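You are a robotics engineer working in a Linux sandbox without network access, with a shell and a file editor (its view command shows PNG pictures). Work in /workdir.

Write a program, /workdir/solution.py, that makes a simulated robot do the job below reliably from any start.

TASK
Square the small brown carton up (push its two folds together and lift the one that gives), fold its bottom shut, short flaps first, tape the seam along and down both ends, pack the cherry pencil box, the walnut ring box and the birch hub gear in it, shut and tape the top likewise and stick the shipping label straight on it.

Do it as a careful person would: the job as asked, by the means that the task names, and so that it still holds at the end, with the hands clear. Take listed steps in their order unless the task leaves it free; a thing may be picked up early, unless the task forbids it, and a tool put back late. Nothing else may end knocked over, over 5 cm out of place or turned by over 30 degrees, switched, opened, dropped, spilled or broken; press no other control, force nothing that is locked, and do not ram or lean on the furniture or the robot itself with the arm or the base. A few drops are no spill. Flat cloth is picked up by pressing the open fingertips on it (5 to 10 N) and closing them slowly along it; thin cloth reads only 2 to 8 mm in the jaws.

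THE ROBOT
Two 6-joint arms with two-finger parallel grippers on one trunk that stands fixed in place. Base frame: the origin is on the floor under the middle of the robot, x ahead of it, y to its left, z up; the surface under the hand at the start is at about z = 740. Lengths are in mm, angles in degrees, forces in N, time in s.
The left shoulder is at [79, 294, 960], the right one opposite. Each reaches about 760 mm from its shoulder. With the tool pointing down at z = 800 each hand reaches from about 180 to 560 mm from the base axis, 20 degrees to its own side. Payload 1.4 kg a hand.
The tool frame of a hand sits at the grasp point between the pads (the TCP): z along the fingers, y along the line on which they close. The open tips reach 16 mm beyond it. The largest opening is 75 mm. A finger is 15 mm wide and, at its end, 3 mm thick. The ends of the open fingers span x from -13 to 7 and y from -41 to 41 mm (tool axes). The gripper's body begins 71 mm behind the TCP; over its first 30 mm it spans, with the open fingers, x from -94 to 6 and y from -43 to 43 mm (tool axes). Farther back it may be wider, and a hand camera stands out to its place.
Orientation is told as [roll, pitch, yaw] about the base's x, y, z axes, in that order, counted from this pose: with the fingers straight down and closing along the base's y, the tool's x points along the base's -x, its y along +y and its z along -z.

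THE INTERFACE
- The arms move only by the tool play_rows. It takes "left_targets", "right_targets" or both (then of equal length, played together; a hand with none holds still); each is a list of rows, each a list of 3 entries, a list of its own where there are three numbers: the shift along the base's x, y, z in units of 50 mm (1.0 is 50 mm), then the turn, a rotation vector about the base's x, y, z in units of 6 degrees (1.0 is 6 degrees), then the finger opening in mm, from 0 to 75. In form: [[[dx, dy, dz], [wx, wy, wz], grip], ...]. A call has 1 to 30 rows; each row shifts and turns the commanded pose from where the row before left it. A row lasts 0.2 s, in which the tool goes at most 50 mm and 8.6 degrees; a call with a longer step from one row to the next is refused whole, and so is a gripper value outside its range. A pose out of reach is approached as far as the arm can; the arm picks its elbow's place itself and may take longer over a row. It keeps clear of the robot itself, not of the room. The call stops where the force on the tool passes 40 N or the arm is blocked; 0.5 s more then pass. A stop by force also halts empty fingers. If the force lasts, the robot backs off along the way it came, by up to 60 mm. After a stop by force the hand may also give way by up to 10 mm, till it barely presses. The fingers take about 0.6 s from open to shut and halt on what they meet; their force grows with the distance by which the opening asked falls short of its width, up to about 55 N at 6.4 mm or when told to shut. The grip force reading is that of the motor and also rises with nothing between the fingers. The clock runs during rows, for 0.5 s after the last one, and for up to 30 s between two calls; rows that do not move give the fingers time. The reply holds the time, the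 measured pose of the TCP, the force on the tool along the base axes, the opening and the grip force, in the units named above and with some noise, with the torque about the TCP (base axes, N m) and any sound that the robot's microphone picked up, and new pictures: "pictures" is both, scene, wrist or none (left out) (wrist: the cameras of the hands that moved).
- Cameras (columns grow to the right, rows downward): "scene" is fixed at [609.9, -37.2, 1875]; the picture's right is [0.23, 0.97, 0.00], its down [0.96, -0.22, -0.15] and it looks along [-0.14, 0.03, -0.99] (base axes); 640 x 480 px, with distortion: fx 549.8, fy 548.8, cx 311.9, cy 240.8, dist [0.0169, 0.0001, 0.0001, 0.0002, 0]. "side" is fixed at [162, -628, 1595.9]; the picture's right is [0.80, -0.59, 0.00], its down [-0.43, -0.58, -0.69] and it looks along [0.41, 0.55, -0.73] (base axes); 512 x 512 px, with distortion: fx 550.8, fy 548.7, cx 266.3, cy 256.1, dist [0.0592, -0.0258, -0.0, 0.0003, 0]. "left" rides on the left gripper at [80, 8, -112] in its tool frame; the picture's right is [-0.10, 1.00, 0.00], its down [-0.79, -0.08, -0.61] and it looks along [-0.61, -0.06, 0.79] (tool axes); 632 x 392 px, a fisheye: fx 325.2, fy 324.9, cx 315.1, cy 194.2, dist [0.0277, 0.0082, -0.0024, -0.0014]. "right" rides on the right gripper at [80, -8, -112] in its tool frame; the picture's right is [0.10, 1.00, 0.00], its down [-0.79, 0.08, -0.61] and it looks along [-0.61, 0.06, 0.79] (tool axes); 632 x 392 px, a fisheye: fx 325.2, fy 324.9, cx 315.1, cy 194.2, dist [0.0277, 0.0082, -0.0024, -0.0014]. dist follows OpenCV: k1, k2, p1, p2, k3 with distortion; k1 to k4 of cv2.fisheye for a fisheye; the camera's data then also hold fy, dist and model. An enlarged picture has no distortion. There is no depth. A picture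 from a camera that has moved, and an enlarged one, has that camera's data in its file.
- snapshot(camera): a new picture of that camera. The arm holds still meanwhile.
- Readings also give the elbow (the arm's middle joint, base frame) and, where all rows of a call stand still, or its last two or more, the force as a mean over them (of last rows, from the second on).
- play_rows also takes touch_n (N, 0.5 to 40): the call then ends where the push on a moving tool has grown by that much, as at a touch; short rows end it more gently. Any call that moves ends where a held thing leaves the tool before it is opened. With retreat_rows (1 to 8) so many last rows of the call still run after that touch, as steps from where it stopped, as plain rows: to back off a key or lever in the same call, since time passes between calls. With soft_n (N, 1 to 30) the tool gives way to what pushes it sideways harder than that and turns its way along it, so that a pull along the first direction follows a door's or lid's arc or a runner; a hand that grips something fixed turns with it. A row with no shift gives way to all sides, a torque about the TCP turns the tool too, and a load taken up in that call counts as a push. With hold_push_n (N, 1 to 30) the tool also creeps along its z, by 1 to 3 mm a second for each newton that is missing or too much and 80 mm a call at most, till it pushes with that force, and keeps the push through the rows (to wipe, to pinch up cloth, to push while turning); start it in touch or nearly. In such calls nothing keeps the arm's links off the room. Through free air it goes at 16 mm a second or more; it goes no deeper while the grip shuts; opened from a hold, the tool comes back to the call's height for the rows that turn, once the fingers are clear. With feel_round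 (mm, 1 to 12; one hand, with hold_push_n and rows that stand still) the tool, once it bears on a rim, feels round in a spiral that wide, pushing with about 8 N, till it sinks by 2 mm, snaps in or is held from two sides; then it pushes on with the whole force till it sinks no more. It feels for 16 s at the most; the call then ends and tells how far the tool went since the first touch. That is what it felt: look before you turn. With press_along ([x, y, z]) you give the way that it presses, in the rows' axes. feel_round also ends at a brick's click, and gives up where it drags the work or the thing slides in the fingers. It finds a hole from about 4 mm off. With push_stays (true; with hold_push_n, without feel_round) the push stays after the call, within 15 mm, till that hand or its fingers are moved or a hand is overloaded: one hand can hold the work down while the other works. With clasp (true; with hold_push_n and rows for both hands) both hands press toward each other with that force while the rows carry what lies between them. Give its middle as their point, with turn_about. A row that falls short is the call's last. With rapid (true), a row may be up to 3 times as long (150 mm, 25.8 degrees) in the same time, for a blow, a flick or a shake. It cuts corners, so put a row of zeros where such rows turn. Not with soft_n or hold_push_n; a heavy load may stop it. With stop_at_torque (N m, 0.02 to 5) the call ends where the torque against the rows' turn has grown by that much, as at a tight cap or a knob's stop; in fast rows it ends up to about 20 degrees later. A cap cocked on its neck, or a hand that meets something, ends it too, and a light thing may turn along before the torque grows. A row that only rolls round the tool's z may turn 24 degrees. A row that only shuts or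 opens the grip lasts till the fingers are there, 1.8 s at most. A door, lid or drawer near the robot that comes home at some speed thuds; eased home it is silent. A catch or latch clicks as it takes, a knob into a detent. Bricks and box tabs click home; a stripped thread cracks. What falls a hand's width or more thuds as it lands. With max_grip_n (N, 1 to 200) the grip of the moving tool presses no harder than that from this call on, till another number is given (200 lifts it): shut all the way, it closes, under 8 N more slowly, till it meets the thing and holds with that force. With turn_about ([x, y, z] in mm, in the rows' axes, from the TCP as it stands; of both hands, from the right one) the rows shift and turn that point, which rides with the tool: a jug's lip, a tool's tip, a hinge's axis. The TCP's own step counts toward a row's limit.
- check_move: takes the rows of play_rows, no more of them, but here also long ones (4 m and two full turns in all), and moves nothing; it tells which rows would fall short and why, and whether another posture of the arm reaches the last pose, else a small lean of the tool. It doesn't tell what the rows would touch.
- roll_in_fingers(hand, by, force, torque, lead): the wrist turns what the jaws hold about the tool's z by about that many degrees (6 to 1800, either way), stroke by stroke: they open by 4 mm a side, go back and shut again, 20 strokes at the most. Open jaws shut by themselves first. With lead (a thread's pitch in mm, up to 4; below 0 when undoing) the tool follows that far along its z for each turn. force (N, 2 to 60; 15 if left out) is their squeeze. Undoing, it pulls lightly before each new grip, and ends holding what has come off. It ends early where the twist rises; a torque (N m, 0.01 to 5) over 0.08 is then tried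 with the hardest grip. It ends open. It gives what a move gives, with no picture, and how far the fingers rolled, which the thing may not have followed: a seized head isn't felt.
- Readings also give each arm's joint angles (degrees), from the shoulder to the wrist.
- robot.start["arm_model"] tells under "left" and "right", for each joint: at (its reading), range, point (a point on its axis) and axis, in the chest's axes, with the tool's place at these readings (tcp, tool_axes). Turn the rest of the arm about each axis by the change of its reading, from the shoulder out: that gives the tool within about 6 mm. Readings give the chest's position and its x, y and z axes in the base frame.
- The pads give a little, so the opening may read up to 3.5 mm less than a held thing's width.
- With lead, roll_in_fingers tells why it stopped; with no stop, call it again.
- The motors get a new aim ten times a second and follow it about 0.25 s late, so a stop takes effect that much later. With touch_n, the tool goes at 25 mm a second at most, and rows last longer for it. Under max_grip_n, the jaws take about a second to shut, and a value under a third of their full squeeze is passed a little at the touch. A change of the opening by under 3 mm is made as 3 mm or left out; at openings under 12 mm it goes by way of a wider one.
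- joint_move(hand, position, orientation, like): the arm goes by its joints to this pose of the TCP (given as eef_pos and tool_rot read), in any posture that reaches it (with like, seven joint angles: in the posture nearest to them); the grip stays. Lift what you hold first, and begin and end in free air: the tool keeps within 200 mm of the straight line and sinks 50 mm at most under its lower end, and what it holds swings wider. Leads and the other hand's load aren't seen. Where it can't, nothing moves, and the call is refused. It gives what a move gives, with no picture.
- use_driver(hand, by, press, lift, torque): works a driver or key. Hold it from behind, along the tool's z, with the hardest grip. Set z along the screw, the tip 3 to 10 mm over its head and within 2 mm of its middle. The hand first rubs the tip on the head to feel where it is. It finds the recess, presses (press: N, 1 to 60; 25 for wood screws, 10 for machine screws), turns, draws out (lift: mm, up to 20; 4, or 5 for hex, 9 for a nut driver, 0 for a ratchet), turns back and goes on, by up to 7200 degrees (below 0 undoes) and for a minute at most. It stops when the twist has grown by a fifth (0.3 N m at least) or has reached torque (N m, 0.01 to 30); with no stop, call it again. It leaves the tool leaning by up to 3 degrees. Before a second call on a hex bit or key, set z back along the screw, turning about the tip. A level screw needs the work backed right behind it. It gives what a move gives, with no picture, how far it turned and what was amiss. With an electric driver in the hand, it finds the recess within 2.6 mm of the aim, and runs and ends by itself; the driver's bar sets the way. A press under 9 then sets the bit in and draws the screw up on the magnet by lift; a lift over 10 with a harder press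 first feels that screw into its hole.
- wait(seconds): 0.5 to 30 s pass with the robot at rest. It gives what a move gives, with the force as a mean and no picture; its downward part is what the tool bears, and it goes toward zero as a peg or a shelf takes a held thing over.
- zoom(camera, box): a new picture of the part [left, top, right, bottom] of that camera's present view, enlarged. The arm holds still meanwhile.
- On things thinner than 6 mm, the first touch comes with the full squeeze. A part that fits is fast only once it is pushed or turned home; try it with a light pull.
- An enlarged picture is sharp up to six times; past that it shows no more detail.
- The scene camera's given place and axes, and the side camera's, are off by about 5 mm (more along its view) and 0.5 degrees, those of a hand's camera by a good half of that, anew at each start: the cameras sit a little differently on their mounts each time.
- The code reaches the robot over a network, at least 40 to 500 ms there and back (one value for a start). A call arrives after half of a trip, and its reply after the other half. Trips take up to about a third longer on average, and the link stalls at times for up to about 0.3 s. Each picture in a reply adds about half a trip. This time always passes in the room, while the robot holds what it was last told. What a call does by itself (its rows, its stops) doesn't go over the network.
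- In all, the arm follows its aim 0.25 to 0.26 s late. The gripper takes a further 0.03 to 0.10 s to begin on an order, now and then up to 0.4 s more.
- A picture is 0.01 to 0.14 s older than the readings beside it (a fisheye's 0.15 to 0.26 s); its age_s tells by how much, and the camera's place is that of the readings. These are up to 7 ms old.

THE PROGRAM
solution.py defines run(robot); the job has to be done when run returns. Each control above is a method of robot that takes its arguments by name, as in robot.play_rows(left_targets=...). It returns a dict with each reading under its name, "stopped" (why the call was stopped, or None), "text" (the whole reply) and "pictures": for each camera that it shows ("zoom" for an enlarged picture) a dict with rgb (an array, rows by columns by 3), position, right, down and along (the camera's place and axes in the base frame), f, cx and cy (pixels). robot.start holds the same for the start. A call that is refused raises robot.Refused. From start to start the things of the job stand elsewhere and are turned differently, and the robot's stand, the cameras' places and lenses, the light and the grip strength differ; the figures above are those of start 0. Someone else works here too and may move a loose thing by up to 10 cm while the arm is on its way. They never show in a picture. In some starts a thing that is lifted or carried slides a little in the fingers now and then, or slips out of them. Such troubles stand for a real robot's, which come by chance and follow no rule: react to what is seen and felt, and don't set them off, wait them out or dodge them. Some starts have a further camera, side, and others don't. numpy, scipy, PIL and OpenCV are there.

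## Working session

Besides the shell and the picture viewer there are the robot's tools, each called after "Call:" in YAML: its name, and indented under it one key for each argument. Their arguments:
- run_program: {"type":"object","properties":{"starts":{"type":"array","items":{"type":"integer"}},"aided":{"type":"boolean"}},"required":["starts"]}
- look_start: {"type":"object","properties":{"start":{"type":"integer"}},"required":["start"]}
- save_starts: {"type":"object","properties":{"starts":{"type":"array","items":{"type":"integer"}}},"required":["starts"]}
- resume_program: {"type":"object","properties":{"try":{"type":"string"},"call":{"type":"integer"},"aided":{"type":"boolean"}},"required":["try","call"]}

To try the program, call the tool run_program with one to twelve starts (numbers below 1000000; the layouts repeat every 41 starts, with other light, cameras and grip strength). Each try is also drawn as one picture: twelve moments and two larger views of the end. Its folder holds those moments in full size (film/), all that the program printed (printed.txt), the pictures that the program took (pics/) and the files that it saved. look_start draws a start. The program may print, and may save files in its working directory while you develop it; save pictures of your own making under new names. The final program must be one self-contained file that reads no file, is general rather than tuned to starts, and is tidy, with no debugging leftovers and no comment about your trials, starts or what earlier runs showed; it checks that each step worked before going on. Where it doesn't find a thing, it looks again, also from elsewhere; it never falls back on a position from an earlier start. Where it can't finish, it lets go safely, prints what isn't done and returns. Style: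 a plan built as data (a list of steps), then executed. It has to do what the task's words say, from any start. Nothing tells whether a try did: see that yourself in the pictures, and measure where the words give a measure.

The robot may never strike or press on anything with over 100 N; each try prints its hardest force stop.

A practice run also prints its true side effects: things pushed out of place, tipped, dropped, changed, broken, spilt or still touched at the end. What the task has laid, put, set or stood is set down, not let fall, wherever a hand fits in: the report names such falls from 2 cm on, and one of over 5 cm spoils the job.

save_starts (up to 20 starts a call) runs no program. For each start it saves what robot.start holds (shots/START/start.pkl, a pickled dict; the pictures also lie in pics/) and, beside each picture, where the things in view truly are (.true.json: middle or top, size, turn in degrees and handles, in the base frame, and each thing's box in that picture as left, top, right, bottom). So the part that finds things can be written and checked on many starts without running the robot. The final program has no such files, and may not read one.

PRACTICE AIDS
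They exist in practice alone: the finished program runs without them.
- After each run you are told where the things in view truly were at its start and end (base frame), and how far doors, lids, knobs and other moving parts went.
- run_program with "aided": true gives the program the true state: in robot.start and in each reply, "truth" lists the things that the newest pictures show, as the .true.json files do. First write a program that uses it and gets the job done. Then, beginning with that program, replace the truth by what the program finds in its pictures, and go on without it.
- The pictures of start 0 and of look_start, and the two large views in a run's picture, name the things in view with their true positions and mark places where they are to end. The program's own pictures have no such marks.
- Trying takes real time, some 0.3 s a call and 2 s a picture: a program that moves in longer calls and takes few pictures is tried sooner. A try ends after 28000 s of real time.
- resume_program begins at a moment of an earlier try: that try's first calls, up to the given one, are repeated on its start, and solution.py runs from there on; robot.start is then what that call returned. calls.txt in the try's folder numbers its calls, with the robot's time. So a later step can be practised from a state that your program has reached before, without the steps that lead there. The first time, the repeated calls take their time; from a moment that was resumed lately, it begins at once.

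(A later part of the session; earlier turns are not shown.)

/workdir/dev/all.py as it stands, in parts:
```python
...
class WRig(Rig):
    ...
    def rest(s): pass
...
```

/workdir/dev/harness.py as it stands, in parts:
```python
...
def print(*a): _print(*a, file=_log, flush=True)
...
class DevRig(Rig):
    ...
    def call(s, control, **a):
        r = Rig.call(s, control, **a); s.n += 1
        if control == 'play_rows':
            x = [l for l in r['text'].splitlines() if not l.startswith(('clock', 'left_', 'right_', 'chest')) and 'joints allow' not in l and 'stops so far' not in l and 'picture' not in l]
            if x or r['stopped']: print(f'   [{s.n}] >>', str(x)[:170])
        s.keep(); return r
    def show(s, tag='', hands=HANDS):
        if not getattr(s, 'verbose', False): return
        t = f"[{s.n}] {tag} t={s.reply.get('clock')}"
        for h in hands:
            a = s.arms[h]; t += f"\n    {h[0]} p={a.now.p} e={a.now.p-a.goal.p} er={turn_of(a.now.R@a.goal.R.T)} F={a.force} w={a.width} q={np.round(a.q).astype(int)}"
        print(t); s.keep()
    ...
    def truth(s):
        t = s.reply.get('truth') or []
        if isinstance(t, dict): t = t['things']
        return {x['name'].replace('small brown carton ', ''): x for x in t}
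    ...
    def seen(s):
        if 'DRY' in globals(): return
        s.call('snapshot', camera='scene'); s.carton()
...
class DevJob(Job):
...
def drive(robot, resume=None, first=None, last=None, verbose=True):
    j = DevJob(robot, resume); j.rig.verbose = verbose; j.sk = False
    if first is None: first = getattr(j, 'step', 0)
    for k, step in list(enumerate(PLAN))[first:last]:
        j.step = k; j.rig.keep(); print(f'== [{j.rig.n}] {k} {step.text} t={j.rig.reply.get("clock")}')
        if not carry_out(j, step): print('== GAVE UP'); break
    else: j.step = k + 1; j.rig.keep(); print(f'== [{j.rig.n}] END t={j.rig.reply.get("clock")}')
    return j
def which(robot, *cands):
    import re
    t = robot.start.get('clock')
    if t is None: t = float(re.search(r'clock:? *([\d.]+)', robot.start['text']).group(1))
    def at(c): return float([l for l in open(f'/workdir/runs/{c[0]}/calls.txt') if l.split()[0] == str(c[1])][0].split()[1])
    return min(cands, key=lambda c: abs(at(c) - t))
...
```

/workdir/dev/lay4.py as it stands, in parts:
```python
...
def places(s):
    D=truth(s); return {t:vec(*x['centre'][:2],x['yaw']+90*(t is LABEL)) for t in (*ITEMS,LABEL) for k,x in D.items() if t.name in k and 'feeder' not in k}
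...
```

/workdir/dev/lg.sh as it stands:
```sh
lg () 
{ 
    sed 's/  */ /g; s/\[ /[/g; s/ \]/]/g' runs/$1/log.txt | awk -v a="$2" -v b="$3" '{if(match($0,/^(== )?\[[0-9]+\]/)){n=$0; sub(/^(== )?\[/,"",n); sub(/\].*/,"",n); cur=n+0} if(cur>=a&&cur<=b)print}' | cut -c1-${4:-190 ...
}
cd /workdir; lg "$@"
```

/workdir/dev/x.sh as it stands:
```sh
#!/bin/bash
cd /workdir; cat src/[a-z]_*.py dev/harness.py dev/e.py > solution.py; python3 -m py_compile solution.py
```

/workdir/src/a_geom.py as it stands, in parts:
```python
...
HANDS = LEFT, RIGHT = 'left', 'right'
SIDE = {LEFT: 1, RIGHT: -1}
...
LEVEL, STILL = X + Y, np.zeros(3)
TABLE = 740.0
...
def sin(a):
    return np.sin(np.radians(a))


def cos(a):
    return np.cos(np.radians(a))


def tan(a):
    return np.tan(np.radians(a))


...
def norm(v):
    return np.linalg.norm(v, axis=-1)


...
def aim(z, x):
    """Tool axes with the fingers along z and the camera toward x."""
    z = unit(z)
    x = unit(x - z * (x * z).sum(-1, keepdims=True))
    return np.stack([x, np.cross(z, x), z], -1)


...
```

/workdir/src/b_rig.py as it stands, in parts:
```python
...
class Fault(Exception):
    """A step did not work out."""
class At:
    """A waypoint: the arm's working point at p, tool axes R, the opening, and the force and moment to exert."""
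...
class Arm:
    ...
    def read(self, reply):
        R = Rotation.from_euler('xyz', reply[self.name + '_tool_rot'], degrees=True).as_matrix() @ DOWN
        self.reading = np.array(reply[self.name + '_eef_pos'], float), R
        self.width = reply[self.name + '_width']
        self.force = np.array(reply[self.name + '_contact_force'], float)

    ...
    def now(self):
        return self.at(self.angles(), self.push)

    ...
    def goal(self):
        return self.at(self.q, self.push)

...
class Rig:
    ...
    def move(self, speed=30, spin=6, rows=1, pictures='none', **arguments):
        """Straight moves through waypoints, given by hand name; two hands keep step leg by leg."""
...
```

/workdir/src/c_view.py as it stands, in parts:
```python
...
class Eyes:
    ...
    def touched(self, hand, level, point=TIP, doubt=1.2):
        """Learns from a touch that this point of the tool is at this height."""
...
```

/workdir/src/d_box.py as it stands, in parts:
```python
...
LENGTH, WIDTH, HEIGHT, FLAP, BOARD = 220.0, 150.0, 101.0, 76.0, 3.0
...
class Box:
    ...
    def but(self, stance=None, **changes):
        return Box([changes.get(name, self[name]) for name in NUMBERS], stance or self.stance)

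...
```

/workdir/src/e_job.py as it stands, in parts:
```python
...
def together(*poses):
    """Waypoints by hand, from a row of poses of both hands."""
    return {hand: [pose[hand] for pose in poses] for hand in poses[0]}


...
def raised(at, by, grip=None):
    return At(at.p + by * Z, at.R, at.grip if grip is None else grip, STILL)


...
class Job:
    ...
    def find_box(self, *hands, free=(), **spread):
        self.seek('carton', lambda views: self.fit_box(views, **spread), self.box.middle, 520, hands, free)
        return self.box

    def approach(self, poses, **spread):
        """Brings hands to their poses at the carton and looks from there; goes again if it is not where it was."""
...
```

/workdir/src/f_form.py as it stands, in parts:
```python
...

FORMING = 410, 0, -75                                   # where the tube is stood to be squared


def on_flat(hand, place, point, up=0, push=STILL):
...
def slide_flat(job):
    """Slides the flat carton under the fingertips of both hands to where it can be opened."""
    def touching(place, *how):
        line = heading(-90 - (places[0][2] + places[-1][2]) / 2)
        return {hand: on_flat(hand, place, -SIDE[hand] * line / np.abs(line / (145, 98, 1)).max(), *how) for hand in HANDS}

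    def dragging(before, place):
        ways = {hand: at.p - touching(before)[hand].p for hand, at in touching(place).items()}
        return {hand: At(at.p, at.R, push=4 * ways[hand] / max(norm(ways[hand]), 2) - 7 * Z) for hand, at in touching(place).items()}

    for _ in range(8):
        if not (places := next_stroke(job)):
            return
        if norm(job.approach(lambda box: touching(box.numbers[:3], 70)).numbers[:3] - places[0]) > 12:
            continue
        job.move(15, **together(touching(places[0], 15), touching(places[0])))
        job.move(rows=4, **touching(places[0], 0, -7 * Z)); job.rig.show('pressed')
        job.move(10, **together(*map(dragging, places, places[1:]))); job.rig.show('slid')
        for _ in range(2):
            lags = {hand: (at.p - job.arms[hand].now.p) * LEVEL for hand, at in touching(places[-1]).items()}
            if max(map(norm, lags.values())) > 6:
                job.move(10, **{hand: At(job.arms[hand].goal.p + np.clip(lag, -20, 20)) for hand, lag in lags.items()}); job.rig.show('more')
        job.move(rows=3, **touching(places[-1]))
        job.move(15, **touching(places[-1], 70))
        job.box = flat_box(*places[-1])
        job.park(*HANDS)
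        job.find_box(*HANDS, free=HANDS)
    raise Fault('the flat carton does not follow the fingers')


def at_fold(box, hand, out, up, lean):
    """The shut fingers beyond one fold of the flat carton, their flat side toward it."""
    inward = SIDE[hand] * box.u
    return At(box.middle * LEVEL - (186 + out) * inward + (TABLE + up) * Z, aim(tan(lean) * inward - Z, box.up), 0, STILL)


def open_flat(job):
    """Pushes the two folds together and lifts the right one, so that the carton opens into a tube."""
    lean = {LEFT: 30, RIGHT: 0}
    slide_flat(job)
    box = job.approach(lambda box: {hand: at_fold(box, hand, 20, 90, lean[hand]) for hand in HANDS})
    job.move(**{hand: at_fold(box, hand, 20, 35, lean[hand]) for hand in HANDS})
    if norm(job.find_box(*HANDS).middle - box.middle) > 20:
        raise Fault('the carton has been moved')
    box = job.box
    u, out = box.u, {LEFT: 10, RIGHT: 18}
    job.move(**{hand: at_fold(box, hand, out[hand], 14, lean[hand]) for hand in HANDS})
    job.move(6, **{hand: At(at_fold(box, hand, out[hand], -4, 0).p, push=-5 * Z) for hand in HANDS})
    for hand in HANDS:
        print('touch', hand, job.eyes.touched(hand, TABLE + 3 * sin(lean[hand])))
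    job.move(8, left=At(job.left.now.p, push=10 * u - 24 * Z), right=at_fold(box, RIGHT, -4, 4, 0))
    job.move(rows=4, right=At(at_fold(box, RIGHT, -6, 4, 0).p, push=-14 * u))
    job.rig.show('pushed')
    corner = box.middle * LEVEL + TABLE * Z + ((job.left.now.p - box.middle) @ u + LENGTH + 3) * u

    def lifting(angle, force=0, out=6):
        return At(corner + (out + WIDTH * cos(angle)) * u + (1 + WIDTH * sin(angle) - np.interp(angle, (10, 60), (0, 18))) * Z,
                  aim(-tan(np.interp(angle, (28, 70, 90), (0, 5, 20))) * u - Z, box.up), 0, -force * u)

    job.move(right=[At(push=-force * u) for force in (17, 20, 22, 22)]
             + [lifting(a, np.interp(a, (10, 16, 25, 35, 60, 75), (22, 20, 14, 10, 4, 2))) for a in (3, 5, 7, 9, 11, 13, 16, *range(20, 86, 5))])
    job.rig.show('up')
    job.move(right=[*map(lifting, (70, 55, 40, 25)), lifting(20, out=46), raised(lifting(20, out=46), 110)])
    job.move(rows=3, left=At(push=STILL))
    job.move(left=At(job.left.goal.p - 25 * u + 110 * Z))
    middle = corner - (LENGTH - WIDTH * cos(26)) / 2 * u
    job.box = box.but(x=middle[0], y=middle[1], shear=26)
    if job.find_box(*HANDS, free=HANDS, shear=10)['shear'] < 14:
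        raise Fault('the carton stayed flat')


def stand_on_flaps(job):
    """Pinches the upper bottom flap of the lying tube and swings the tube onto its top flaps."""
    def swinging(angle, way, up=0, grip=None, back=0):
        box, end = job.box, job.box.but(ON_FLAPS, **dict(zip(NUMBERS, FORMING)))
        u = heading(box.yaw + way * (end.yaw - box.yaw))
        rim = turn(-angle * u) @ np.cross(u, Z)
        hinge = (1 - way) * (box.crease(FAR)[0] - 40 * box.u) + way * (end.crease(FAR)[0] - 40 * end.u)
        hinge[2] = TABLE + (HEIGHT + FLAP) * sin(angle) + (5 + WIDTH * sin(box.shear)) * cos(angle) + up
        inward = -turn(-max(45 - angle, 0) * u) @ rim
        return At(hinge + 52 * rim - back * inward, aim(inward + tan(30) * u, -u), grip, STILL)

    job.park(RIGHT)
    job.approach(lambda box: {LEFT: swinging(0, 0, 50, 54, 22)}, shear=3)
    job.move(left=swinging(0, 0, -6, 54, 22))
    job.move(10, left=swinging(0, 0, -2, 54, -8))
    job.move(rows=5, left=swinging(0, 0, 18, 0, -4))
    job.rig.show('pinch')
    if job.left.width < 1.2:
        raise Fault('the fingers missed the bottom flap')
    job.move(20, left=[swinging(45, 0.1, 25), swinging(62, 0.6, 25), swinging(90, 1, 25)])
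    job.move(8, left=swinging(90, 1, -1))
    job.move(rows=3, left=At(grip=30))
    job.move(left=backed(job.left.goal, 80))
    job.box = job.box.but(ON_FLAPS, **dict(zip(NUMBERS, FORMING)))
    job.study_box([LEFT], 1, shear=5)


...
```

View /workdir/dev/t.png

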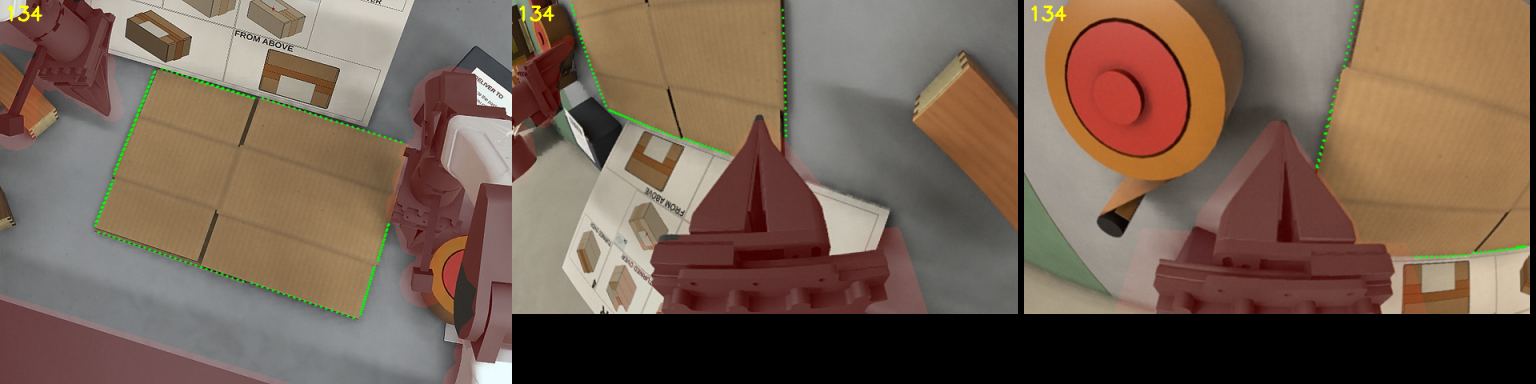

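```bash
cd /workdir && for s in 9 12 22 36 1 2 18; do echo "## $s"; bash dev/lg.sh 082_start$s 0 290 130 | grep -A2 -E "pushed|^\[[0-9]+\] up |^touch left" | grep -v "^--" | awk '/^touch/{printf "%s %.1f ", $2, $3; next} /pushed|\] up/{printf "%s %s", $1, $2; next} /^ [lr] p=/{sub(/er=\[[^]]*\]/,""); sub(/w=.*/,""); sub(/p=\[[^ ]* [^ ]* /,"z="); printf "%s", $0; if($1=="r")print ""; next}' | head -12; done
```

```text
## 9
left 4.1 right 1.9 [125] pushed l z=739.4] e=[1.1 1.3 0.6]  F=[2.8 8.8 21.6]  r z=742] e=[-1.5 10.9 -2]  F=[0.2 -15.4 -2.2] 
[126] up l z=739.4] e=[2.2 13.6 0.6]  F=[1.6 11.3 24.1]  r z=880.2] e=[1.9 -81.7 7.8]  F=[6.1 -16.9 7.2] 
left 2.9 right 1.1 [173] pushed l z=739.7] e=[0.6 1.4 0.3]  F=[2.6 8.3 22.4]  r z=744.3] e=[-0.1 8.5 0.3]  F=[3.4 -15.3 -2.7] 
[174] up l z=739.6] e=[0.2 13.6 0.2]  F=[2.8 11.9 23.8]  r z=880.2] e=[4.7 -83.2 7.7]  F=[6.2 -17 6.4] 
left 3.3 right 1.4 [203] pushed l z=739.9] e=[0.9 1.4 0.8]  F=[2.2 7.8 20.9]  r z=743.5] e=[-0 10 -0.5]  F=[-0.6 -15.5 -2.1] 
[204] up l z=739.6] e=[2 14.5 0.6]  F=[0.8 12.5 23.1]  r z=880.4] e=[2.3 -81.8 8]  F=[4.1 -16.1 6.3] 
left 2.7 right 1.1 [250] pushed l z=739.9] e=[0.7 0.7 0.5]  F=[0.6 6.8 21.2]  r z=743.9] e=[-1.8 9.1 -0.1]  F=[4.3 -15 -1.7] 
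[251] up l z=740] e=[2.2 10.8 0.6]  F=[0.9 11.1 22.9]  r z=878.2] e=[-5.5 -84.7 5.8]  F=[4.9 -17 8.2] 
left 2.6 right 0.9 [280] pushed l z=740.4] e=[0.1 -0.9 1]  F=[1.2 6.8 19.4]  r z=745] e=[-0.5 6.1 1]  F=[-2.4 -16.1 -1.6] 
[281] up l z=740.4] e=[-0.2 6.4 0.9]  F=[1.7 9 21.9]  r z=882.1] e=[-1.1 -0.7 9.6]  F=[5.5 -0.8 2.7] 
## 12
left 2.4 right 3.9 [119] pushed l z=740.7] e=[-0.1 -0.5 0.8]  F=[-0.4 6.5 19.8]  r z=742.2] e=[-0.9 4.9 -1.8]  F=[2.3 -15.9 -1.7] 
[120] up l z=740.6] e=[0.4 10.3 0.7]  F=[0.1 10.8 23.8]  r z=876.9] e=[6.2 -88.2 4.5]  F=[6.1 -18.2 8.2] 
left 2.5 right 3.1 [149] pushed l z=740.7] e=[0.5 1.1 1]  F=[2.9 9 22.1]  r z=741.5] e=[-1.2 3.6 -2.5]  F=[0.5 -15.7 -3.3] 
[150] up l z=740.5] e=[0.9 8.7 0.8]  F=[1.8 12 22.7]  r z=876.3] e=[1.5 -91.9 3.9]  F=[5.8 -18.5 8.5] 
left 1.8 right 2.7 [198] pushed l z=741.3] e=[0.5 1.4 1.2]  F=[0.5 9 22.3]  r z=742.8] e=[-1.9 7 -1.2]  F=[-0.9 -15.2 -2.3] 
[199] up l z=741.1] e=[2.3 9.8 1]  F=[1 11 24.4]  r z=877.1] e=[2 -1.7 4.6]  F=[4.5 -1.8 1.5] 
## 22
left 5.5 right -2.4 [80] pushed l z=737.3] e=[0.9 1 -0.9]  F=[1.5 8.6 22.3]  r z=746.6] e=[1.6 5.7 2.6]  F=[-3.8 -16.1 4] 
[81] up l z=737.2] e=[1.9 6 -0.9]  F=[1.5 10.4 21.6]  r z=877.2] e=[-2.2 -95.4 4.8]  F=[6.7 -16.8 8.2] 
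left 5.3 right -1.6 [127] pushed l z=737.6] e=[1 0.9 -0.2]  F=[0.2 7.5 20.4]  r z=746.5] e=[1.4 6.2 2.5]  F=[-3.7 -17.4 1.8] 
[128] up l z=737.3] e=[1.6 14.5 -0.5]  F=[0.2 11.9 22.8]  r z=873.5] e=[3.9 -88.5 1]  F=[5.1 -16.7 5.6] 
left 4.7 right -1.7 [157] pushed l z=737.5] e=[0.2 0.8 -0.6]  F=[-0.4 6.9 20.3]  r z=745.8] e=[2.5 6.1 1.8]  F=[-2.9 -17 1.1] 
[158] up l z=737.7] e=[0.3 12.2 -0.4]  F=[0.3 11.8 23.8]  r z=883.8] e=[2.2 -2.2 11.3]  F=[2.6 0 0.9] 
## 36
left 6.1 right -1.0 [126] pushed l z=737] e=[1 1.2 -0.4]  F=[1.6 9.3 24.1]  r z=743.3] e=[-1.3 6.1 -0.7]  F=[-0.2 -14 -2.4] 
[127] up l z=737.1] e=[2.6 9 -0.2]  F=[1.3 10.7 24.8]  r z=877.2] e=[0.1 -90.1 4.8]  F=[5.9 -18.1 7.4] 
left 5.3 right -0.9 [173] pushed l z=737.4] e=[-0.2 -0.4 -0.2]  F=[1.3 7.1 22]  r z=742.7] e=[1 6 -1.3]  F=[4.8 -13.9 -0.9] 
[174] up l z=737.3] e=[0.1 7.2 -0.2]  F=[0.5 10.8 24.5]  r z=879] e=[5.8 -89.1 6.5]  F=[3.6 -17.9 8] 
left 4.1 right -0.9 [244] pushed l z=738.4] e=[-0.1 -1 -0]  F=[0.9 9.4 22.2]  r z=743.2] e=[0.9 2.9 -0.8]  F=[3.9 -15.2 -2.4] 
[245] up l z=738.1] e=[-0 0 -0.3]  F=[1.5 12.2 23.3]  r z=879.9] e=[2.1 -1.6 7.5]  F=[4 -2.4 0.5] 
## 1
left -0.2 right -1.4 [97] pushed l z=742.3] e=[-0 -0.4 0.6]  F=[1.4 6.6 18.7]  r z=743.4] e=[0.3 -5.9 -0.6]  F=[-6.1 -19 2.2] 
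[98] up l z=742.4] e=[-0.6 15.5 0.8]  F=[-0.1 11.8 23.1]  r z=878.3] e=[-0 -1.2 5.9]  F=[4.9 0.2 1.7] 
## 2
left 0.3 right -4.1 [104] pushed l z=742.4] e=[-1.3 2 1]  F=[3 10.1 22.4]  r z=745.4] e=[0.5 4.4 1.4]  F=[-5.7 -18 -0.1] 
[105] up l z=742.6] e=[-0.1 8.9 1.3]  F=[3.1 10.5 25.1]  r z=887.4] e=[2.9 0.4 15]  F=[4.4 -1.3 3.3] 
## 18
left 2.4 right 0.1 [78] pushed l z=741.2] e=[0.6 1.7 1.2]  F=[-0.3 7.9 20.2]  r z=744.8] e=[-1.4 3.9 0.8]  F=[-5 -16.8 0.1] 
[79] up l z=741.1] e=[0.3 8.3 1.1]  F=[-0.3 10.4 23.3]  r z=878] e=[0.2 -1.2 5.5]  F=[6 0.5 1.5] 
```

```bash
cd /workdir && bash dev/lg.sh 082_start9 110 126 130 | grep -v "^ [lr] p"; cat > dev/e.py <<'EOF'
def trial(job, lean, up_r, forces=(14, 17, 20, 23, 26, 29), lift=8):
    box = job.box; u, out = box.u, {LEFT: 10, RIGHT: 14}
    job.move(**{hand: at_fold(box, hand, out[hand], 14, lean[hand]) for hand in HANDS})
    job.move(4, rows=3, **{hand: [At(at_fold(box, hand, out[hand], -3, 0).p), At(push=-5 * Z)] for hand in HANDS})
    job.rig.rest(); z = {h: job.arms[h].now.p[2] for h in HANDS}; print('z', z)
    def R(out, up, f, down=0): return At(at_fold(box, RIGHT, out, 0, 0).p * LEVEL + (z[RIGHT] + up) * Z, push=-f * u - down * Z)
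    job.move(8, left=At(job.left.now.p, push=12 * u - 24 * Z), right=R(-4, up_r, 0, 2 * (up_r == 0)))
    job.move(rows=4, right=R(-8, up_r, 12, 2 * (up_r == 0)))
    job.rig.show('pushed'); job.rig.seen()
    p = job.right.now.p
    job.move(rows=3, right=At(p + lift * Z, push=-12 * u))
    job.rig.show('lifted'); job.rig.seen()
    for f in forces:
        job.move(rows=3, right=At(push=-f * u)); job.rig.call('wait', seconds=1.0)
        job.rig.show(f'F {f}', [RIGHT]); job.rig.seen()
        if job.rig.truth()['right wall']['now'] > 8 if 'right wall' in job.rig.truth() else norm(job.right.now.p - p) > 20: break
def exp(robot):
    j = DevJob(robot, ('082_start9', 120)); j.rig.verbose = True
    trial(j, {LEFT: 30, RIGHT: 0}, 4)
EOF
bash dev/x.sh
```

```text
[115] fit True [442.7 -97.3 -91.2 2 0 0 0 0] d=[-0 0.5 0 0] cnt=[[240, 194], [82, 76], [97, 85]] |s|=2.9 err [-2.8 0.7 -0.5] -0.2
 C [447.0, -23.0, 742.0] yaw -91.0 tilt 0 bbf=0 fbf=0 lbf=0 rbf=0 btf=0 ltf=0 rtf=0 bw=178 lw=2 rw=2
[120] fit True [442.8 -97 -91.3 2 0 0 0 0] d=[0.1 0.3 -0.1 0] cnt=[[240, 185], [88, 88], [76, 66]] |s|=2.8 err [-2.5 1 -0.5] -0.3
 C [447.0, -23.0, 742.0] yaw -91.0 tilt 0 bbf=0 fbf=0 lbf=0 rbf=0 btf=0 ltf=0 rtf=0 bw=178 lw=2 rw=2
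touch left 4.085846196055741
touch right 1.9251305918990056
[125] pushed t=224.3
[126] up t=230.0
```

Call:
resume_program:
  try: "082_start9"
  call: 120
  aided: true

```text
start 9: the program ran to its end; ended at 245 s after 26 calls; force stops 0; side effects: order carton is still touched; order carton back is still touched; picture: runs/083_start9/film.png
truly, at the start (base frame, mm): small brown carton middle [366.0, -151.0, 742.0], turned -107.0 degrees; cherry pencil box middle [346.0, 322.0, 757.0], turned -127.0 degrees; small brown carton inside top [323.0, -139.0, 818.0], turned -107.0 degrees; walnut ring box middle [285.0, 51.0, 760.0], turned 59.0 degrees; birch hub gear middle [540.0, -79.0, 754.0], turned 153.0 degrees; shipping label middle [538.0, -456.0, 815.0], turned -122.0 degrees; small brown carton back wall middle [323.0, -295.0, 751.0], turned to 178.0 degrees (shut 90.0, open 0.0); small brown carton left wall middle [376.0, -118.0, 748.0], turned to 2.0 degrees (shut 90.0, open 0.0); small brown carton back bottom flap middle [238.0, -270.0, 751.0], turned to 0.0 degrees (shut 90.0, open 0.0); small brown carton front bottom flap middle [281.0, -126.0, 742.0], turned to 0.0 degrees (shut 90.0, open 0.0); small brown carton right wall middle [313.0, -329.0, 744.0], turned to 2.0 degrees (shut 90.0, open 0.0); small brown carton left bottom flap middle [295.0, -93.0, 748.0], turned to 0.0 degrees (shut 90.0, open 0.0); small brown carton back top flap middle [408.0, -320.0, 751.0], turned to 0.0 degrees (shut 90.0, open 0.0); small brown carton front top flap middle [451.0, -177.0, 742.0], turned to 0.0 degrees (shut 90.0, open 0.0); small brown carton right bottom flap middle [232.0, -304.0, 744.0], turned to -0.0 degrees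 (shut 90.0, open 0.0); small brown carton left top flap middle [457.0, -142.0, 748.0], turned to 0.0 degrees (shut 90.0, open 0.0)
truly, at the end (base frame, mm): small brown carton middle [448.0, 7.0, 742.0], turned -91.0 degrees; cherry pencil box middle [346.0, 322.0, 757.0], turned -127.0 degrees; small brown carton inside top [403.0, 7.0, 818.0], turned -91.0 degrees; walnut ring box middle [464.0, 301.0, 760.0], turned -179.0 degrees; birch hub gear middle [486.0, 402.0, 754.0], turned 151.0 degrees; shipping label middle [538.0, -456.0, 815.0], turned -122.0 degrees; small brown carton right wall middle [444.0, -178.0, 750.0], turned to 5.9 degrees (shut 90.0, open 0.0); small brown carton left wall middle [448.0, 42.0, 753.0], turned to 5.9 degrees (shut 90.0, open 0.0); small brown carton back wall middle [445.0, -143.0, 761.0], turned to 174.1 degrees (shut 90.0, open 0.0); small brown carton right bottom flap middle [359.0, -176.0, 750.0], turned to -0.0 degrees (shut 90.0, open 0.0); small brown carton left bottom flap middle [363.0, 44.0, 753.0], turned to 0.0 degrees (shut 90.0, open 0.0); small brown carton right top flap middle [529.0, -180.0, 750.0], turned to -0.0 degrees (shut 90.0, open 0.0); small brown carton left top flap middle [533.0, 40.0, 753.0], turned to 0.0 degrees (shut 90.0, open 0.0); small brown carton back bottom flap middle [356.0, -141.0, 761.0], turned to 0.0 degrees (shut 90.0, open 0.0); small brown carton front bottom flap middle [359.0, 8.0, 742.0], turned to 0.1 degrees (shut 90.0, open 0.0); small brown carton back top flap middle [533.0, -144.0, 761.0], turned to 0.0 degrees (shut 90.0, open 0.0)
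truly, parts that move: small brown carton back wall turns from 90 (shut) to 0 (open) degrees: 178 at the start, 174.1 to 178 on the way, 174.1 at the end; small brown carton left wall turns from 90 (shut) to 0 (open) degrees: 2 at the start, 2 to 5.9 on the way, 5.9 at the end; small brown carton back bottom flap turns from 90 (shut) to 0 (open) degrees: 0 at the start, 0 to 0 on the way, 0 at the end; small brown carton front bottom flap turns from 90 (shut) to 0 (open) degrees: 0 at the start, 0 to 0.1 on the way, 0.1 at the end; small brown carton right wall turns from 90 (shut) to 0 (open) degrees: 2 at the start, 2 to 5.9 on the way, 5.9 at the end; small brown carton left bottom flap turns from 90 (shut) to 0 (open) degrees: 0 at the start, 0 to 0 on the way, 0 at the end; small brown carton back top flap turns from 90 (shut) to 0 (open) degrees: 0 at the start, 0 to 0 on the way, 0 at the end; small brown carton front top flap turns from 90 (shut) to 0 (open) degrees: 0 at the start, 0 to 0.1 on the way, 0.1 at the end
```

```bash
cd /workdir && bash dev/lg.sh 083_start9 0 999 150 | sed 's/er=\[[^]]*\]//; s/w=0.0.*//; s/C \[.*tilt 0//; s/[a-z]*f=-*0 //g'
```

```text
z {'left': np.float64(737.2263748822933), 'right': np.float64(738.1553640200752)}
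[125] pushed t=224.5
 l p=[446.7 100.7 738.2] e=[0.9 0.4 1]  F=[3.1 11 23.3] 
 r p=[438 -271 740] e=[-0.8 3.9 -2.2]  F=[0 -13.7 -2.1] 
  bw=178 lw=2 rw=2
[127] lifted t=226.0
 l p=[446.7 100.8 738.3] e=[1 0.5 1]  F=[3.2 11.2 22.2] 
 r p=[437.7 -271.2 745.2] e=[-0.4 -0.2 -2.8]  F=[3.2 -13.3 -2.9] 
 C [447.0, -8.0, 743.0] yaw -91.0 tilt 1 bw=178 lw=2 rw=2
[130] F 14 t=229.2
 r p=[437.6 -270.8 745.5] e=[-0.4 0.2 -2.5]  F=[1.1 -16.1 -1.3] 
 C [447.0, -8.0, 743.0] yaw -91.0 tilt 1 bw=178 lw=2 rw=2
[133] F 17 t=232.3
 r p=[438.4 -270.9 746.7] e=[0.3 0.1 -1.3]  F=[4.1 -16.5 -1.1] 
 C [447.0, -7.0, 744.0] yaw -91.0 tilt 1 bw=178 lw=2 rw=2
[136] F 20 t=235.5
 r p=[438.3 -269.2 747] e=[0.3 1.8 -0.9]  F=[4.2 -17.9 -2.2] 
 C [447.0, -6.0, 744.0] yaw -91.0 tilt 1 bw=178 lw=2 rw=2
[139] F 23 t=238.7
 r p=[438.9 -267.4 749.2] e=[0.9 3.6 1.2]  F=[5.4 -20.8 -0.8] 
 C [448.0, -3.0, 745.0] yaw -91.0 tilt 1 bw=178 lw=2 rw=2
[142] F 26 t=241.8
 r p=[438.7 -263 749.3] e=[0.7 8.1 1.3]  F=[-1.6 -21 1.3] 
 C [448.0, 2.0, 745.0] yaw -91.0 tilt 2 bw=178 lw=2 rw=2
[145] F 29 t=245.0
 r p=[438 -257.9 749.4] e=[-0 13.1 1.4]  F=[-2 -24 2.3] 
  bw=174 lw=6 rw=6
```

```bash
cd /workdir && sed -i 's/trial(j, {LEFT: 30, RIGHT: 0}, 4)/trial(j, {LEFT: 30, RIGHT: 30}, 0)/' dev/e.py && bash dev/x.sh && cat > dev/l2.sh <<'EOF'
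#!/bin/bash
cd /workdir; r=$(ls runs | sort | tail -1); bash dev/lg.sh ${1:-$r} ${2:-0} ${3:-9999} ${4:-150} | sed 's/er=\[[^]]*\]//; s/q=\[.*//; s/\b[a-z]*f=-*0 //g'
EOF
```

```text
(no output)
```

Call:
resume_program:
  try: "082_start9"
  call: 120
  aided: true

```text
start 9: the program ran to its end; ended at 246 s after 26 calls; force stops 0; side effects: order carton is still touched; order carton right is still touched; picture: runs/084_start9/film.png
truly, at the start (base frame, mm): small brown carton middle [366.0, -151.0, 742.0], turned -107.0 degrees; cherry pencil box middle [346.0, 322.0, 757.0], turned -127.0 degrees; small brown carton inside top [323.0, -139.0, 818.0], turned -107.0 degrees; walnut ring box middle [285.0, 51.0, 760.0], turned 59.0 degrees; birch hub gear middle [540.0, -79.0, 754.0], turned 153.0 degrees; shipping label middle [538.0, -456.0, 815.0], turned -122.0 degrees; small brown carton back wall middle [323.0, -295.0, 751.0], turned to 178.0 degrees (shut 90.0, open 0.0); small brown carton left wall middle [376.0, -118.0, 748.0], turned to 2.0 degrees (shut 90.0, open 0.0); small brown carton back bottom flap middle [238.0, -270.0, 751.0], turned to 0.0 degrees (shut 90.0, open 0.0); small brown carton front bottom flap middle [281.0, -126.0, 742.0], turned to 0.0 degrees (shut 90.0, open 0.0); small brown carton right wall middle [313.0, -329.0, 744.0], turned to 2.0 degrees (shut 90.0, open 0.0); small brown carton left bottom flap middle [295.0, -93.0, 748.0], turned to 0.0 degrees (shut 90.0, open 0.0); small brown carton back top flap middle [408.0, -320.0, 751.0], turned to 0.0 degrees (shut 90.0, open 0.0); small brown carton front top flap middle [451.0, -177.0, 742.0], turned to 0.0 degrees (shut 90.0, open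 0.0); small brown carton right bottom flap middle [232.0, -304.0, 744.0], turned to -0.0 degrees (shut 90.0, open 0.0); small brown carton left top flap middle [457.0, -142.0, 748.0], turned to 0.0 degrees (shut 90.0, open 0.0)
truly, at the end (base frame, mm): small brown carton middle [447.0, -3.0, 745.0], turned -92.0 degrees; cherry pencil box middle [346.0, 322.0, 757.0], turned -127.0 degrees; small brown carton inside top [403.0, 1.0, 822.0], turned -92.0 degrees; walnut ring box middle [464.0, 301.0, 760.0], turned -179.0 degrees; birch hub gear middle [486.0, 402.0, 754.0], turned 151.0 degrees; shipping label middle [538.0, -456.0, 815.0], turned -122.0 degrees; small brown carton right wall middle [442.0, -188.0, 753.0], turned to 2.0 degrees (shut 90.0, open 0.0); small brown carton left wall middle [448.0, 33.0, 751.0], turned to 2.0 degrees (shut 90.0, open 0.0); small brown carton left bottom flap middle [363.0, 35.0, 751.0], turned to 0.0 degrees (shut 90.0, open 0.0); small brown carton back wall middle [443.0, -152.0, 759.0], turned to 178.0 degrees (shut 90.0, open 0.0); small brown carton right top flap middle [527.0, -190.0, 753.0], turned to 0.0 degrees (shut 90.0, open 0.0); small brown carton right bottom flap middle [357.0, -185.0, 753.0], turned to -0.0 degrees (shut 90.0, open 0.0); small brown carton left top flap middle [533.0, 30.0, 751.0], turned to 0.0 degrees (shut 90.0, open 0.0); small brown carton front bottom flap middle [359.0, 0.0, 745.0], turned to 0.1 degrees (shut 90.0, open 0.0); small brown carton back top flap middle [532.0, -155.0, 759.0], turned to 0.0 degrees (shut 90.0, open 0.0); small brown carton back bottom flap middle [354.0, -150.0, 759.0], turned to 0.0 degrees (shut 90.0, open 0.0)
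truly, parts that move: small brown carton back wall turns from 90 (shut) to 0 (open) degrees: 178 at the start, 178 to 178 on the way, 178 at the end; small brown carton left wall turns from 90 (shut) to 0 (open) degrees: 2 at the start, 2 to 2 on the way, 2 at the end; small brown carton back bottom flap turns from 90 (shut) to 0 (open) degrees: 0 at the start, 0 to 0 on the way, 0 at the end; small brown carton front bottom flap turns from 90 (shut) to 0 (open) degrees: 0 at the start, 0 to 0.1 on the way, 0.1 at the end; small brown carton right wall turns from 90 (shut) to 0 (open) degrees: 2 at the start, 2 to 2 on the way, 2 at the end; small brown carton left bottom flap turns from 90 (shut) to 0 (open) degrees: 0 at the start, 0 to 0 on the way, 0 at the end; small brown carton back top flap turns from 90 (shut) to 0 (open) degrees: 0 at the start, 0 to 0 on the way, 0 at the end; small brown carton front top flap turns from 90 (shut) to 0 (open) degrees: 0 at the start, 0 to 0 on the way, 0 at the end
```

```bash
cd /workdir && bash dev/l2.sh
```

```text
z {'left': np.float64(737.1275146651832), 'right': np.float64(738.5100878190697)}
[125] pushed t=225.3
 l p=[447.4 100.9 737.7] e=[0.5 0.4 0.6]  F=[2.6 11.2 24.2] w=0.0 
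 r p=[439.3 -270.3 740.5] e=[0.5 4.6 2]  F=[3.6 -13.7 1.4] w=0.0 
 C [447.0, -8.0, 742.0] yaw -92.0 tilt 0 bw=178 lw=2 rw=2
[127] lifted t=226.8
 l p=[447.4 100.9 737.7] e=[0.5 0.5 0.6]  F=[2.4 11.6 24.6] w=0.0 
 r p=[440.1 -270.1 744.3] e=[0.8 0.2 -4.2]  F=[3.2 -14.2 -2.7] w=0.0 
 C [447.0, -8.0, 743.0] yaw -91.0 tilt 1 bw=178 lw=2 rw=2
[130] F 14 t=230.0
 r p=[439.2 -270.7 747.2] e=[-0.2 -0.4 -1.3]  F=[2.8 -14.6 -1.5] w=0.0 
 C [447.0, -8.0, 744.0] yaw -92.0 tilt 1 bw=178 lw=2 rw=2
[133] F 17 t=233.2
 r p=[439.4 -269.9 747.5] e=[0 0.5 -0.9]  F=[0.6 -19.5 -2.2] w=0.0 
 C [447.0, -8.0, 744.0] yaw -92.0 tilt 1 bw=178 lw=2 rw=2
[136] F 20 t=236.3
 r p=[439 -270.3 747.8] e=[-0.3 0 -0.7]  F=[1.9 -21.4 -2.1] w=0.0 
 C [447.0, -8.0, 744.0] yaw -92.0 tilt 1 bw=178 lw=2 rw=2
[139] F 23 t=239.5
 r p=[439.9 -269.8 748.4] e=[0.5 0.5 -0]  F=[0.3 -22.4 -2] w=0.0 
 C [447.0, -7.0, 744.0] yaw -92.0 tilt 1 bw=178 lw=2 rw=2
[142] F 26 t=242.7
 r p=[440 -270.1 749.1] e=[0.7 0.3 0.7]  F=[3.3 -24.7 -1.6] w=0.0 
 C [447.0, -7.0, 744.0] yaw -92.0 tilt 1 bw=178 lw=2 rw=2
[145] F 29 t=245.8
 r p=[439.7 -266.4 751.2] e=[0.4 4 2.7]  F=[-0.9 -25 -1] w=0.0 
 C [447.0, -3.0, 745.0] yaw -92.0 tilt 2 bw=178 lw=2 rw=2
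```

```bash
cd /workdir && cat > dev/e.py <<'EOF'
def trial(job, lean, up_r, forces=(14, 17, 20, 23, 26), lift=5):
    box = job.box; u, out = box.u, {LEFT: 10, RIGHT: 14}
    job.move(**{hand: at_fold(box, hand, out[hand], 14, lean[hand]) for hand in HANDS})
    job.move(4, rows=3, **{hand: [At(at_fold(box, hand, out[hand], -3, 0).p), At(push=-5 * Z)] for hand in HANDS})
    job.rig.rest(); z = {h: job.arms[h].now.p[2] for h in HANDS}; print('z', z)
    def R(out, up, f=0): return At(at_fold(box, RIGHT, out, 0, 0).p * LEVEL + (z[RIGHT] + up) * Z, push=-f * u)
    job.move(8, rows=2, left=At(job.left.now.p, push=12 * u - 24 * Z), right=[R(14, up_r), R(6, up_r)]); job.rig.rest()
    job.rig.show('raised', [RIGHT]); off = job.right.goal.p[2] - job.right.now.p[2]
    job.move(6, right=R(-8, up_r + off)); job.rig.rest(); print('height', job.right.now.p[2] - z[RIGHT])
    job.move(rows=4, right=At(push=-10 * u)); print('height', job.right.now.p[2] - z[RIGHT])
    job.rig.show('pushed'); job.rig.seen()
    p = job.right.now.p
    job.move(rows=3, right=At(p + lift * Z, push=-11 * u))
    job.rig.show('lifted', [RIGHT]); job.rig.seen()
    for f in forces:
        job.move(rows=3, right=At(push=-f * u)); job.rig.call('wait', seconds=1.0)
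        job.rig.show(f'F {f}', [RIGHT]); job.rig.seen()
        if job.rig.truth()['right wall']['now'] > 4 if 'right wall' in job.rig.truth() else norm(job.right.now.p - p) > 20: break
def exp(robot):
    j = DevJob(robot, ('082_start9', 120)); j.rig.verbose = True
    trial(j, {LEFT: 30, RIGHT: 24}, 6.5)
EOF
bash dev/x.sh
```

```text
(no output)
```

Call:
resume_program:
  try: "082_start9"
  call: 120

```text
start 9: the program ran to its end; ended at 247 s after 26 calls; force stops 0; side effects: order carton is still touched; order carton back is still touched; picture: runs/085_start9/film.png
truly, at the start (base frame, mm): small brown carton middle [366.0, -151.0, 742.0], turned -107.0 degrees; cherry pencil box middle [346.0, 322.0, 757.0], turned -127.0 degrees; small brown carton inside top [323.0, -139.0, 818.0], turned -107.0 degrees; walnut ring box middle [285.0, 51.0, 760.0], turned 59.0 degrees; birch hub gear middle [540.0, -79.0, 754.0], turned 153.0 degrees; shipping label middle [538.0, -456.0, 815.0], turned -122.0 degrees; small brown carton back wall middle [323.0, -295.0, 751.0], turned to 178.0 degrees (shut 90.0, open 0.0); small brown carton left wall middle [376.0, -118.0, 748.0], turned to 2.0 degrees (shut 90.0, open 0.0); small brown carton back bottom flap middle [238.0, -270.0, 751.0], turned to 0.0 degrees (shut 90.0, open 0.0); small brown carton front bottom flap middle [281.0, -126.0, 742.0], turned to 0.0 degrees (shut 90.0, open 0.0); small brown carton right wall middle [313.0, -329.0, 744.0], turned to 2.0 degrees (shut 90.0, open 0.0); small brown carton left bottom flap middle [295.0, -93.0, 748.0], turned to 0.0 degrees (shut 90.0, open 0.0); small brown carton back top flap middle [408.0, -320.0, 751.0], turned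 to 0.0 degrees (shut 90.0, open 0.0); small brown carton front top flap middle [451.0, -177.0, 742.0], turned to 0.0 degrees (shut 90.0, open 0.0); small brown carton right bottom flap middle [232.0, -304.0, 744.0], turned to -0.0 degrees (shut 90.0, open 0.0); small brown carton left top flap middle [457.0, -142.0, 748.0], turned to 0.0 degrees (shut 90.0, open 0.0)
truly, at the end (base frame, mm): small brown carton middle [447.0, -2.0, 742.0], turned -91.0 degrees; cherry pencil box middle [346.0, 322.0, 757.0], turned -127.0 degrees; small brown carton inside top [402.0, -1.0, 818.0], turned -91.0 degrees; walnut ring box middle [464.0, 301.0, 760.0], turned -179.0 degrees; birch hub gear middle [486.0, 402.0, 754.0], turned 151.0 degrees; shipping label middle [538.0, -456.0, 815.0], turned -122.0 degrees; small brown carton left wall middle [447.0, 34.0, 753.0], turned to 5.4 degrees (shut 90.0, open 0.0); small brown carton right wall middle [444.0, -187.0, 749.0], turned to 5.4 degrees (shut 90.0, open 0.0); small brown carton left bottom flap middle [362.0, 35.0, 753.0], turned to 0.0 degrees (shut 90.0, open 0.0); small brown carton right bottom flap middle [359.0, -185.0, 749.0], turned to -0.0 degrees (shut 90.0, open 0.0); small brown carton back wall middle [444.0, -151.0, 760.0], turned to 174.6 degrees (shut 90.0, open 0.0); small brown carton left top flap middle [532.0, 33.0, 753.0], turned to 0.0 degrees (shut 90.0, open 0.0); small brown carton right top flap middle [529.0, -188.0, 749.0], turned to -0.0 degrees (shut 90.0, open 0.0); small brown carton back bottom flap middle [356.0, -149.0, 760.0], turned to 0.0 degrees (shut 90.0, open 0.0); small brown carton front bottom flap middle [358.0, 0.0, 742.0], turned to 0.1 degrees (shut 90.0, open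 0.0); small brown carton back top flap middle [533.0, -152.0, 760.0], turned to 0.0 degrees (shut 90.0, open 0.0)
truly, parts that move: small brown carton back wall turns from 90 (shut) to 0 (open) degrees: 178 at the start, 174.6 to 178 on the way, 174.6 at the end; small brown carton left wall turns from 90 (shut) to 0 (open) degrees: 2 at the start, 2 to 5.4 on the way, 5.4 at the end; small brown carton back bottom flap turns from 90 (shut) to 0 (open) degrees: 0 at the start, 0 to 0 on the way, 0 at the end; small brown carton front bottom flap turns from 90 (shut) to 0 (open) degrees: 0 at the start, 0 to 0.1 on the way, 0.1 at the end; small brown carton right wall turns from 90 (shut) to 0 (open) degrees: 2 at the start, 2 to 5.4 on the way, 5.4 at the end; small brown carton left bottom flap turns from 90 (shut) to 0 (open) degrees: 0 at the start, 0 to 0 on the way, 0 at the end; small brown carton back top flap turns from 90 (shut) to 0 (open) degrees: 0 at the start, 0 to 0 on the way, 0 at the end; small brown carton front top flap turns from 90 (shut) to 0 (open) degrees: 0 at the start, 0 to 0 on the way, 0 at the end
```

```bash
cd /workdir && bash dev/l2.sh
```

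```text
z {'left': np.float64(737.1423014519978), 'right': np.float64(738.6243402548362)}
[125] raised t=225.4
 r p=[437 -289.7 740.9] e=[-1.5 -0.8 -4.2]  F=[3.9 -1 -1.7] w=0.0 
height 8.412697965049574
height 9.778574876270909
[128] pushed t=229.5
 l p=[448.4 99.4 737.7] e=[0.3 0 0.6]  F=[-0.8 11.6 23.2] w=0.0 
 r p=[438.8 -272.3 748.4] e=[-0 2.6 -0.9]  F=[5.9 -9.5 -2.2] w=0.0 
 
[130] lifted t=231.0
 r p=[438.3 -271.6 750.5] e=[-0.5 0.7 -2.9]  F=[4.1 -13.1 -2.2] w=0.0 
 
[133] F 14 t=234.2
 r p=[438.7 -272 751.9] e=[-0.1 0.3 -1.5]  F=[5.3 -14.5 -2.2] w=0.0 
 
[136] F 17 t=237.4
 r p=[438.2 -272.6 753.6] e=[-0.6 -0.3 0.2]  F=[4.6 -16.2 -1.2] w=0.0 
 
[139] F 20 t=240.7
 r p=[438.3 -269.7 754.5] e=[-0.5 2.7 1.1]  F=[-3.2 -17.1 -0.7] w=0.0 
 
[142] F 23 t=243.9
 r p=[439 -269.7 755.4] e=[0.2 2.6 2]  F=[-0.7 -18.9 0.7] w=0.0 
 
[145] F 26 t=247.1
 r p=[439.2 -266.2 756.6] e=[0.4 6.1 3.2]  F=[-0.1 -21.4 1.7] w=0.0 
 
```

```bash
cd /workdir && cp -r src src_bak4
python3 - <<'EOF'
import re
p='src/f_form.py'; s=open(p).read()
a=s.index("def open_flat(job):"); b=s.index("def stand_on_flaps(job):")
new='''def open_flat(job):
    """Pushes the two folds together and lifts the right one, so that the carton opens into a tube."""
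    def pressing(force):
        return At(foot, push=max(force - 7, 6) * u - 18 * Z)

    def lifting(angle, force=0, out=6):
        return At(corner + (out + WIDTH * cos(angle)) * u + (1 + WIDTH * sin(angle) - np.interp(angle, (10, 60), (0, 18))) * Z,
                  aim(-tan(np.interp(angle, (28, 70, 90), (0, 5, 20))) * u - Z, box.up), 0, -force * u)

    if job.box.shear > OPENED:
        return
    slide_flat(job)
    box = job.approach(lambda box: {hand: at_fold(box, hand, 20, 90) for hand in HANDS})
    job.move(**{hand: at_fold(box, hand, 20, 35) for hand in HANDS})
    if norm(job.find_box(*HANDS).middle - box.middle) > 20:
        raise Fault('the carton has been moved')
    box = job.box
    u, out = box.u, {LEFT: 10, RIGHT: 16}
    job.move(**{hand: at_fold(box, hand, out[hand], 12) for hand in HANDS})
    job.move(3, rows=5, **{hand: [at_fold(box, hand, out[hand], -3), At(push=-5 * Z)] for hand in HANDS})
    for hand in HANDS:
        print('touch', hand, job.eyes.touched(hand, TABLE))
    foot = job.left.now.p
    job.move(8, rows=3, left=pressing(0), right=[at_fold(box, RIGHT, -4, 5), At(at_fold(box, RIGHT, -10, 5).p, push=-12 * u)])
    job.rig.show('pushed')
    corner = box.middle * LEVEL + TABLE * Z + ((job.left.now.p - box.middle) @ u + LENGTH + 3) * u
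    angles = 2, 2.5, 3, 3.5, *np.arange(4, 9, 0.7), 11, 13, 16, *range(20, 86, 5)
    forces = np.interp(angles, (1.5, 4, 9, 16, 25, 35, 60, 75), (13, 29, 29, 22, 14, 10, 4, 2))
    job.move(left=[*map(pressing, forces)], right=[*map(lifting, angles, forces)])
    job.rig.show('up'); job.rig.seen()
    job.move(right=[*map(lifting, (70, 55, 40, 25)), lifting(20, out=46), raised(lifting(20, out=46), 110)])
    job.move(rows=3, left=At(push=STILL))
    job.move(left=At(job.left.goal.p - 25 * u + 110 * Z))
    middle = corner - (LENGTH - WIDTH * cos(26)) / 2 * u
    job.box = box.but(x=middle[0], y=middle[1], shear=26)
    if job.find_box(*HANDS, free=HANDS, shear=10).shear < OPENED:
        raise Fault('the carton stayed flat')


'''
s=s[:a]+new+s[b:]
s=s.replace('''def at_fold(box, hand, out, up, lean):
    """The shut fingers beyond one fold of the flat carton, their flat side toward it."""
    inward = SIDE[hand] * box.u
''','''def at_fold(box, hand, out, up):
    """The shut fingers beyond one fold of the flat carton, their flat side toward it."""
    inward, lean = SIDE[hand] * box.u, 30 * (hand == LEFT)
''')
s=s.replace('''FORMING = 410, 0, -75                                   # where the tube is stood to be squared
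''','''FORMING = 410, 0, -75                                   # where the tube is stood to be squared
OPENED = 14                                             # from this angle on a finger fits into the lying tube
''')
s=s.replace('''        job.move(15, **together(touching(places[0], 15), touching(places[0])))
''','''        job.move(15, **touching(places[0], 15))
        job.move(5, **touching(places[0]))
''')
open(p,'w').write(s)
EOF
cat > dev/e.py <<'EOF'
def exp(robot):
    r = which(robot, ('082_start9', 115), ('082_start25', 85), ('082_start36', 116), ('082_start22', 70), ('082_start12', 109))
    drive(robot, r, 4, 5)
EOF
bash dev/x.sh; for s in 25 36 22 12; do bash dev/lg.sh 082_start$s 60 130 100 | grep -E "fit|pushed|==" | head -7 | cut -c1-60 | tr '\n' ';'; echo; done
```

```text
== [62] 4 open the flat carton t=139.3;[68] fit True [323.2 21.8 -79.4 2 0 0 0 0] d=[-0.3 0.4 -0.1 ;[79] fit True [413.2 -21.1 -90.8 2 0 0 0 0] d=[3.2 -1.1 -0.8;[85] fit True [413.2 -21.1 -90.8 2 0 0 0 0] d=[0 -0 -0 0] cn;[90] fit True [413.3 -21.1 -90.8 2 0 0 0 0] d=[0.1 0.1 -0 0];[95] pushed t=193.3;[104] fit True [408.1 0.6 -93.8 19.2 0 0 0 0] d=[-5.2 21.7 -;
== [92] 4 open the flat carton t=165.9;[98] fit True [440.6 -171 -81.2 2 0 0 0 0] d=[-0.2 -0.2 0.1 ;[110] fit True [438.1 -100 -90.9 2 0 0 0 0] d=[3.1 0 -0.9 0];[116] fit True [438.2 -99.6 -90.9 2 0 0 0 0] d=[0.1 0.3 0 0];[121] fit True [438.4 -99.7 -90.9 2 0 0 0 0] d=[0.2 -0.1 -0 ;[126] pushed t=211.7;
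== [64] 4 open the flat carton t=130.2;[70] fit True [440.6 -23.5 -90 2 0 0 0 0] d=[0.1 0.7 0 0] cn;[75] fit True [440.4 -23.3 -90.1 2 0 0 0 0] d=[-0.3 0.1 -0.1;[80] pushed t=151.1;[88] fit True [438 -8.2 -91.5 2.4 0.1 -0.3 0.2 0] d=[-2.3 -4;[94] fit True [437.9 -8.3 -91.5 2.2 0.1 -0.3 0.2 0] d=[-0.1 ;[100] fit True [437.8 -8 -91.6 2.2 0.1 -0.3 0.2 0] d=[-0.1 0;
== [84] 4 open the flat carton t=167.6;[90] fit True [312 -126.7 -78.1 2 0 0 0 0] d=[-0.9 2.4 0 0] ;[103] fit True [418.6 -101.8 -89.3 2 0 0 0 0] d=[8.6 -1.8 0.;[109] fit True [418.6 -101.5 -89.3 2 0 0 0 0] d=[-0 0.3 0 0];[114] fit True [418.7 -101.4 -89.3 2 0 0 0 0] d=[0.1 0.1 -0 ;[119] pushed t=220.3;[127] fit True [418.2 -83.2 -89.5 2.2 -0 -0.4 0.3 0.6] d=[-0;
```

```bash
cd /workdir && cat > dev/e.py <<'EOF'
def exp(robot):
    r = which(robot, ('082_start9', 120), ('082_start25', 85), ('082_start36', 116), ('082_start22', 70), ('082_start12', 109))
    drive(robot, r, 4, 5)
EOF
bash dev/x.sh
```

```text
(no output)
```

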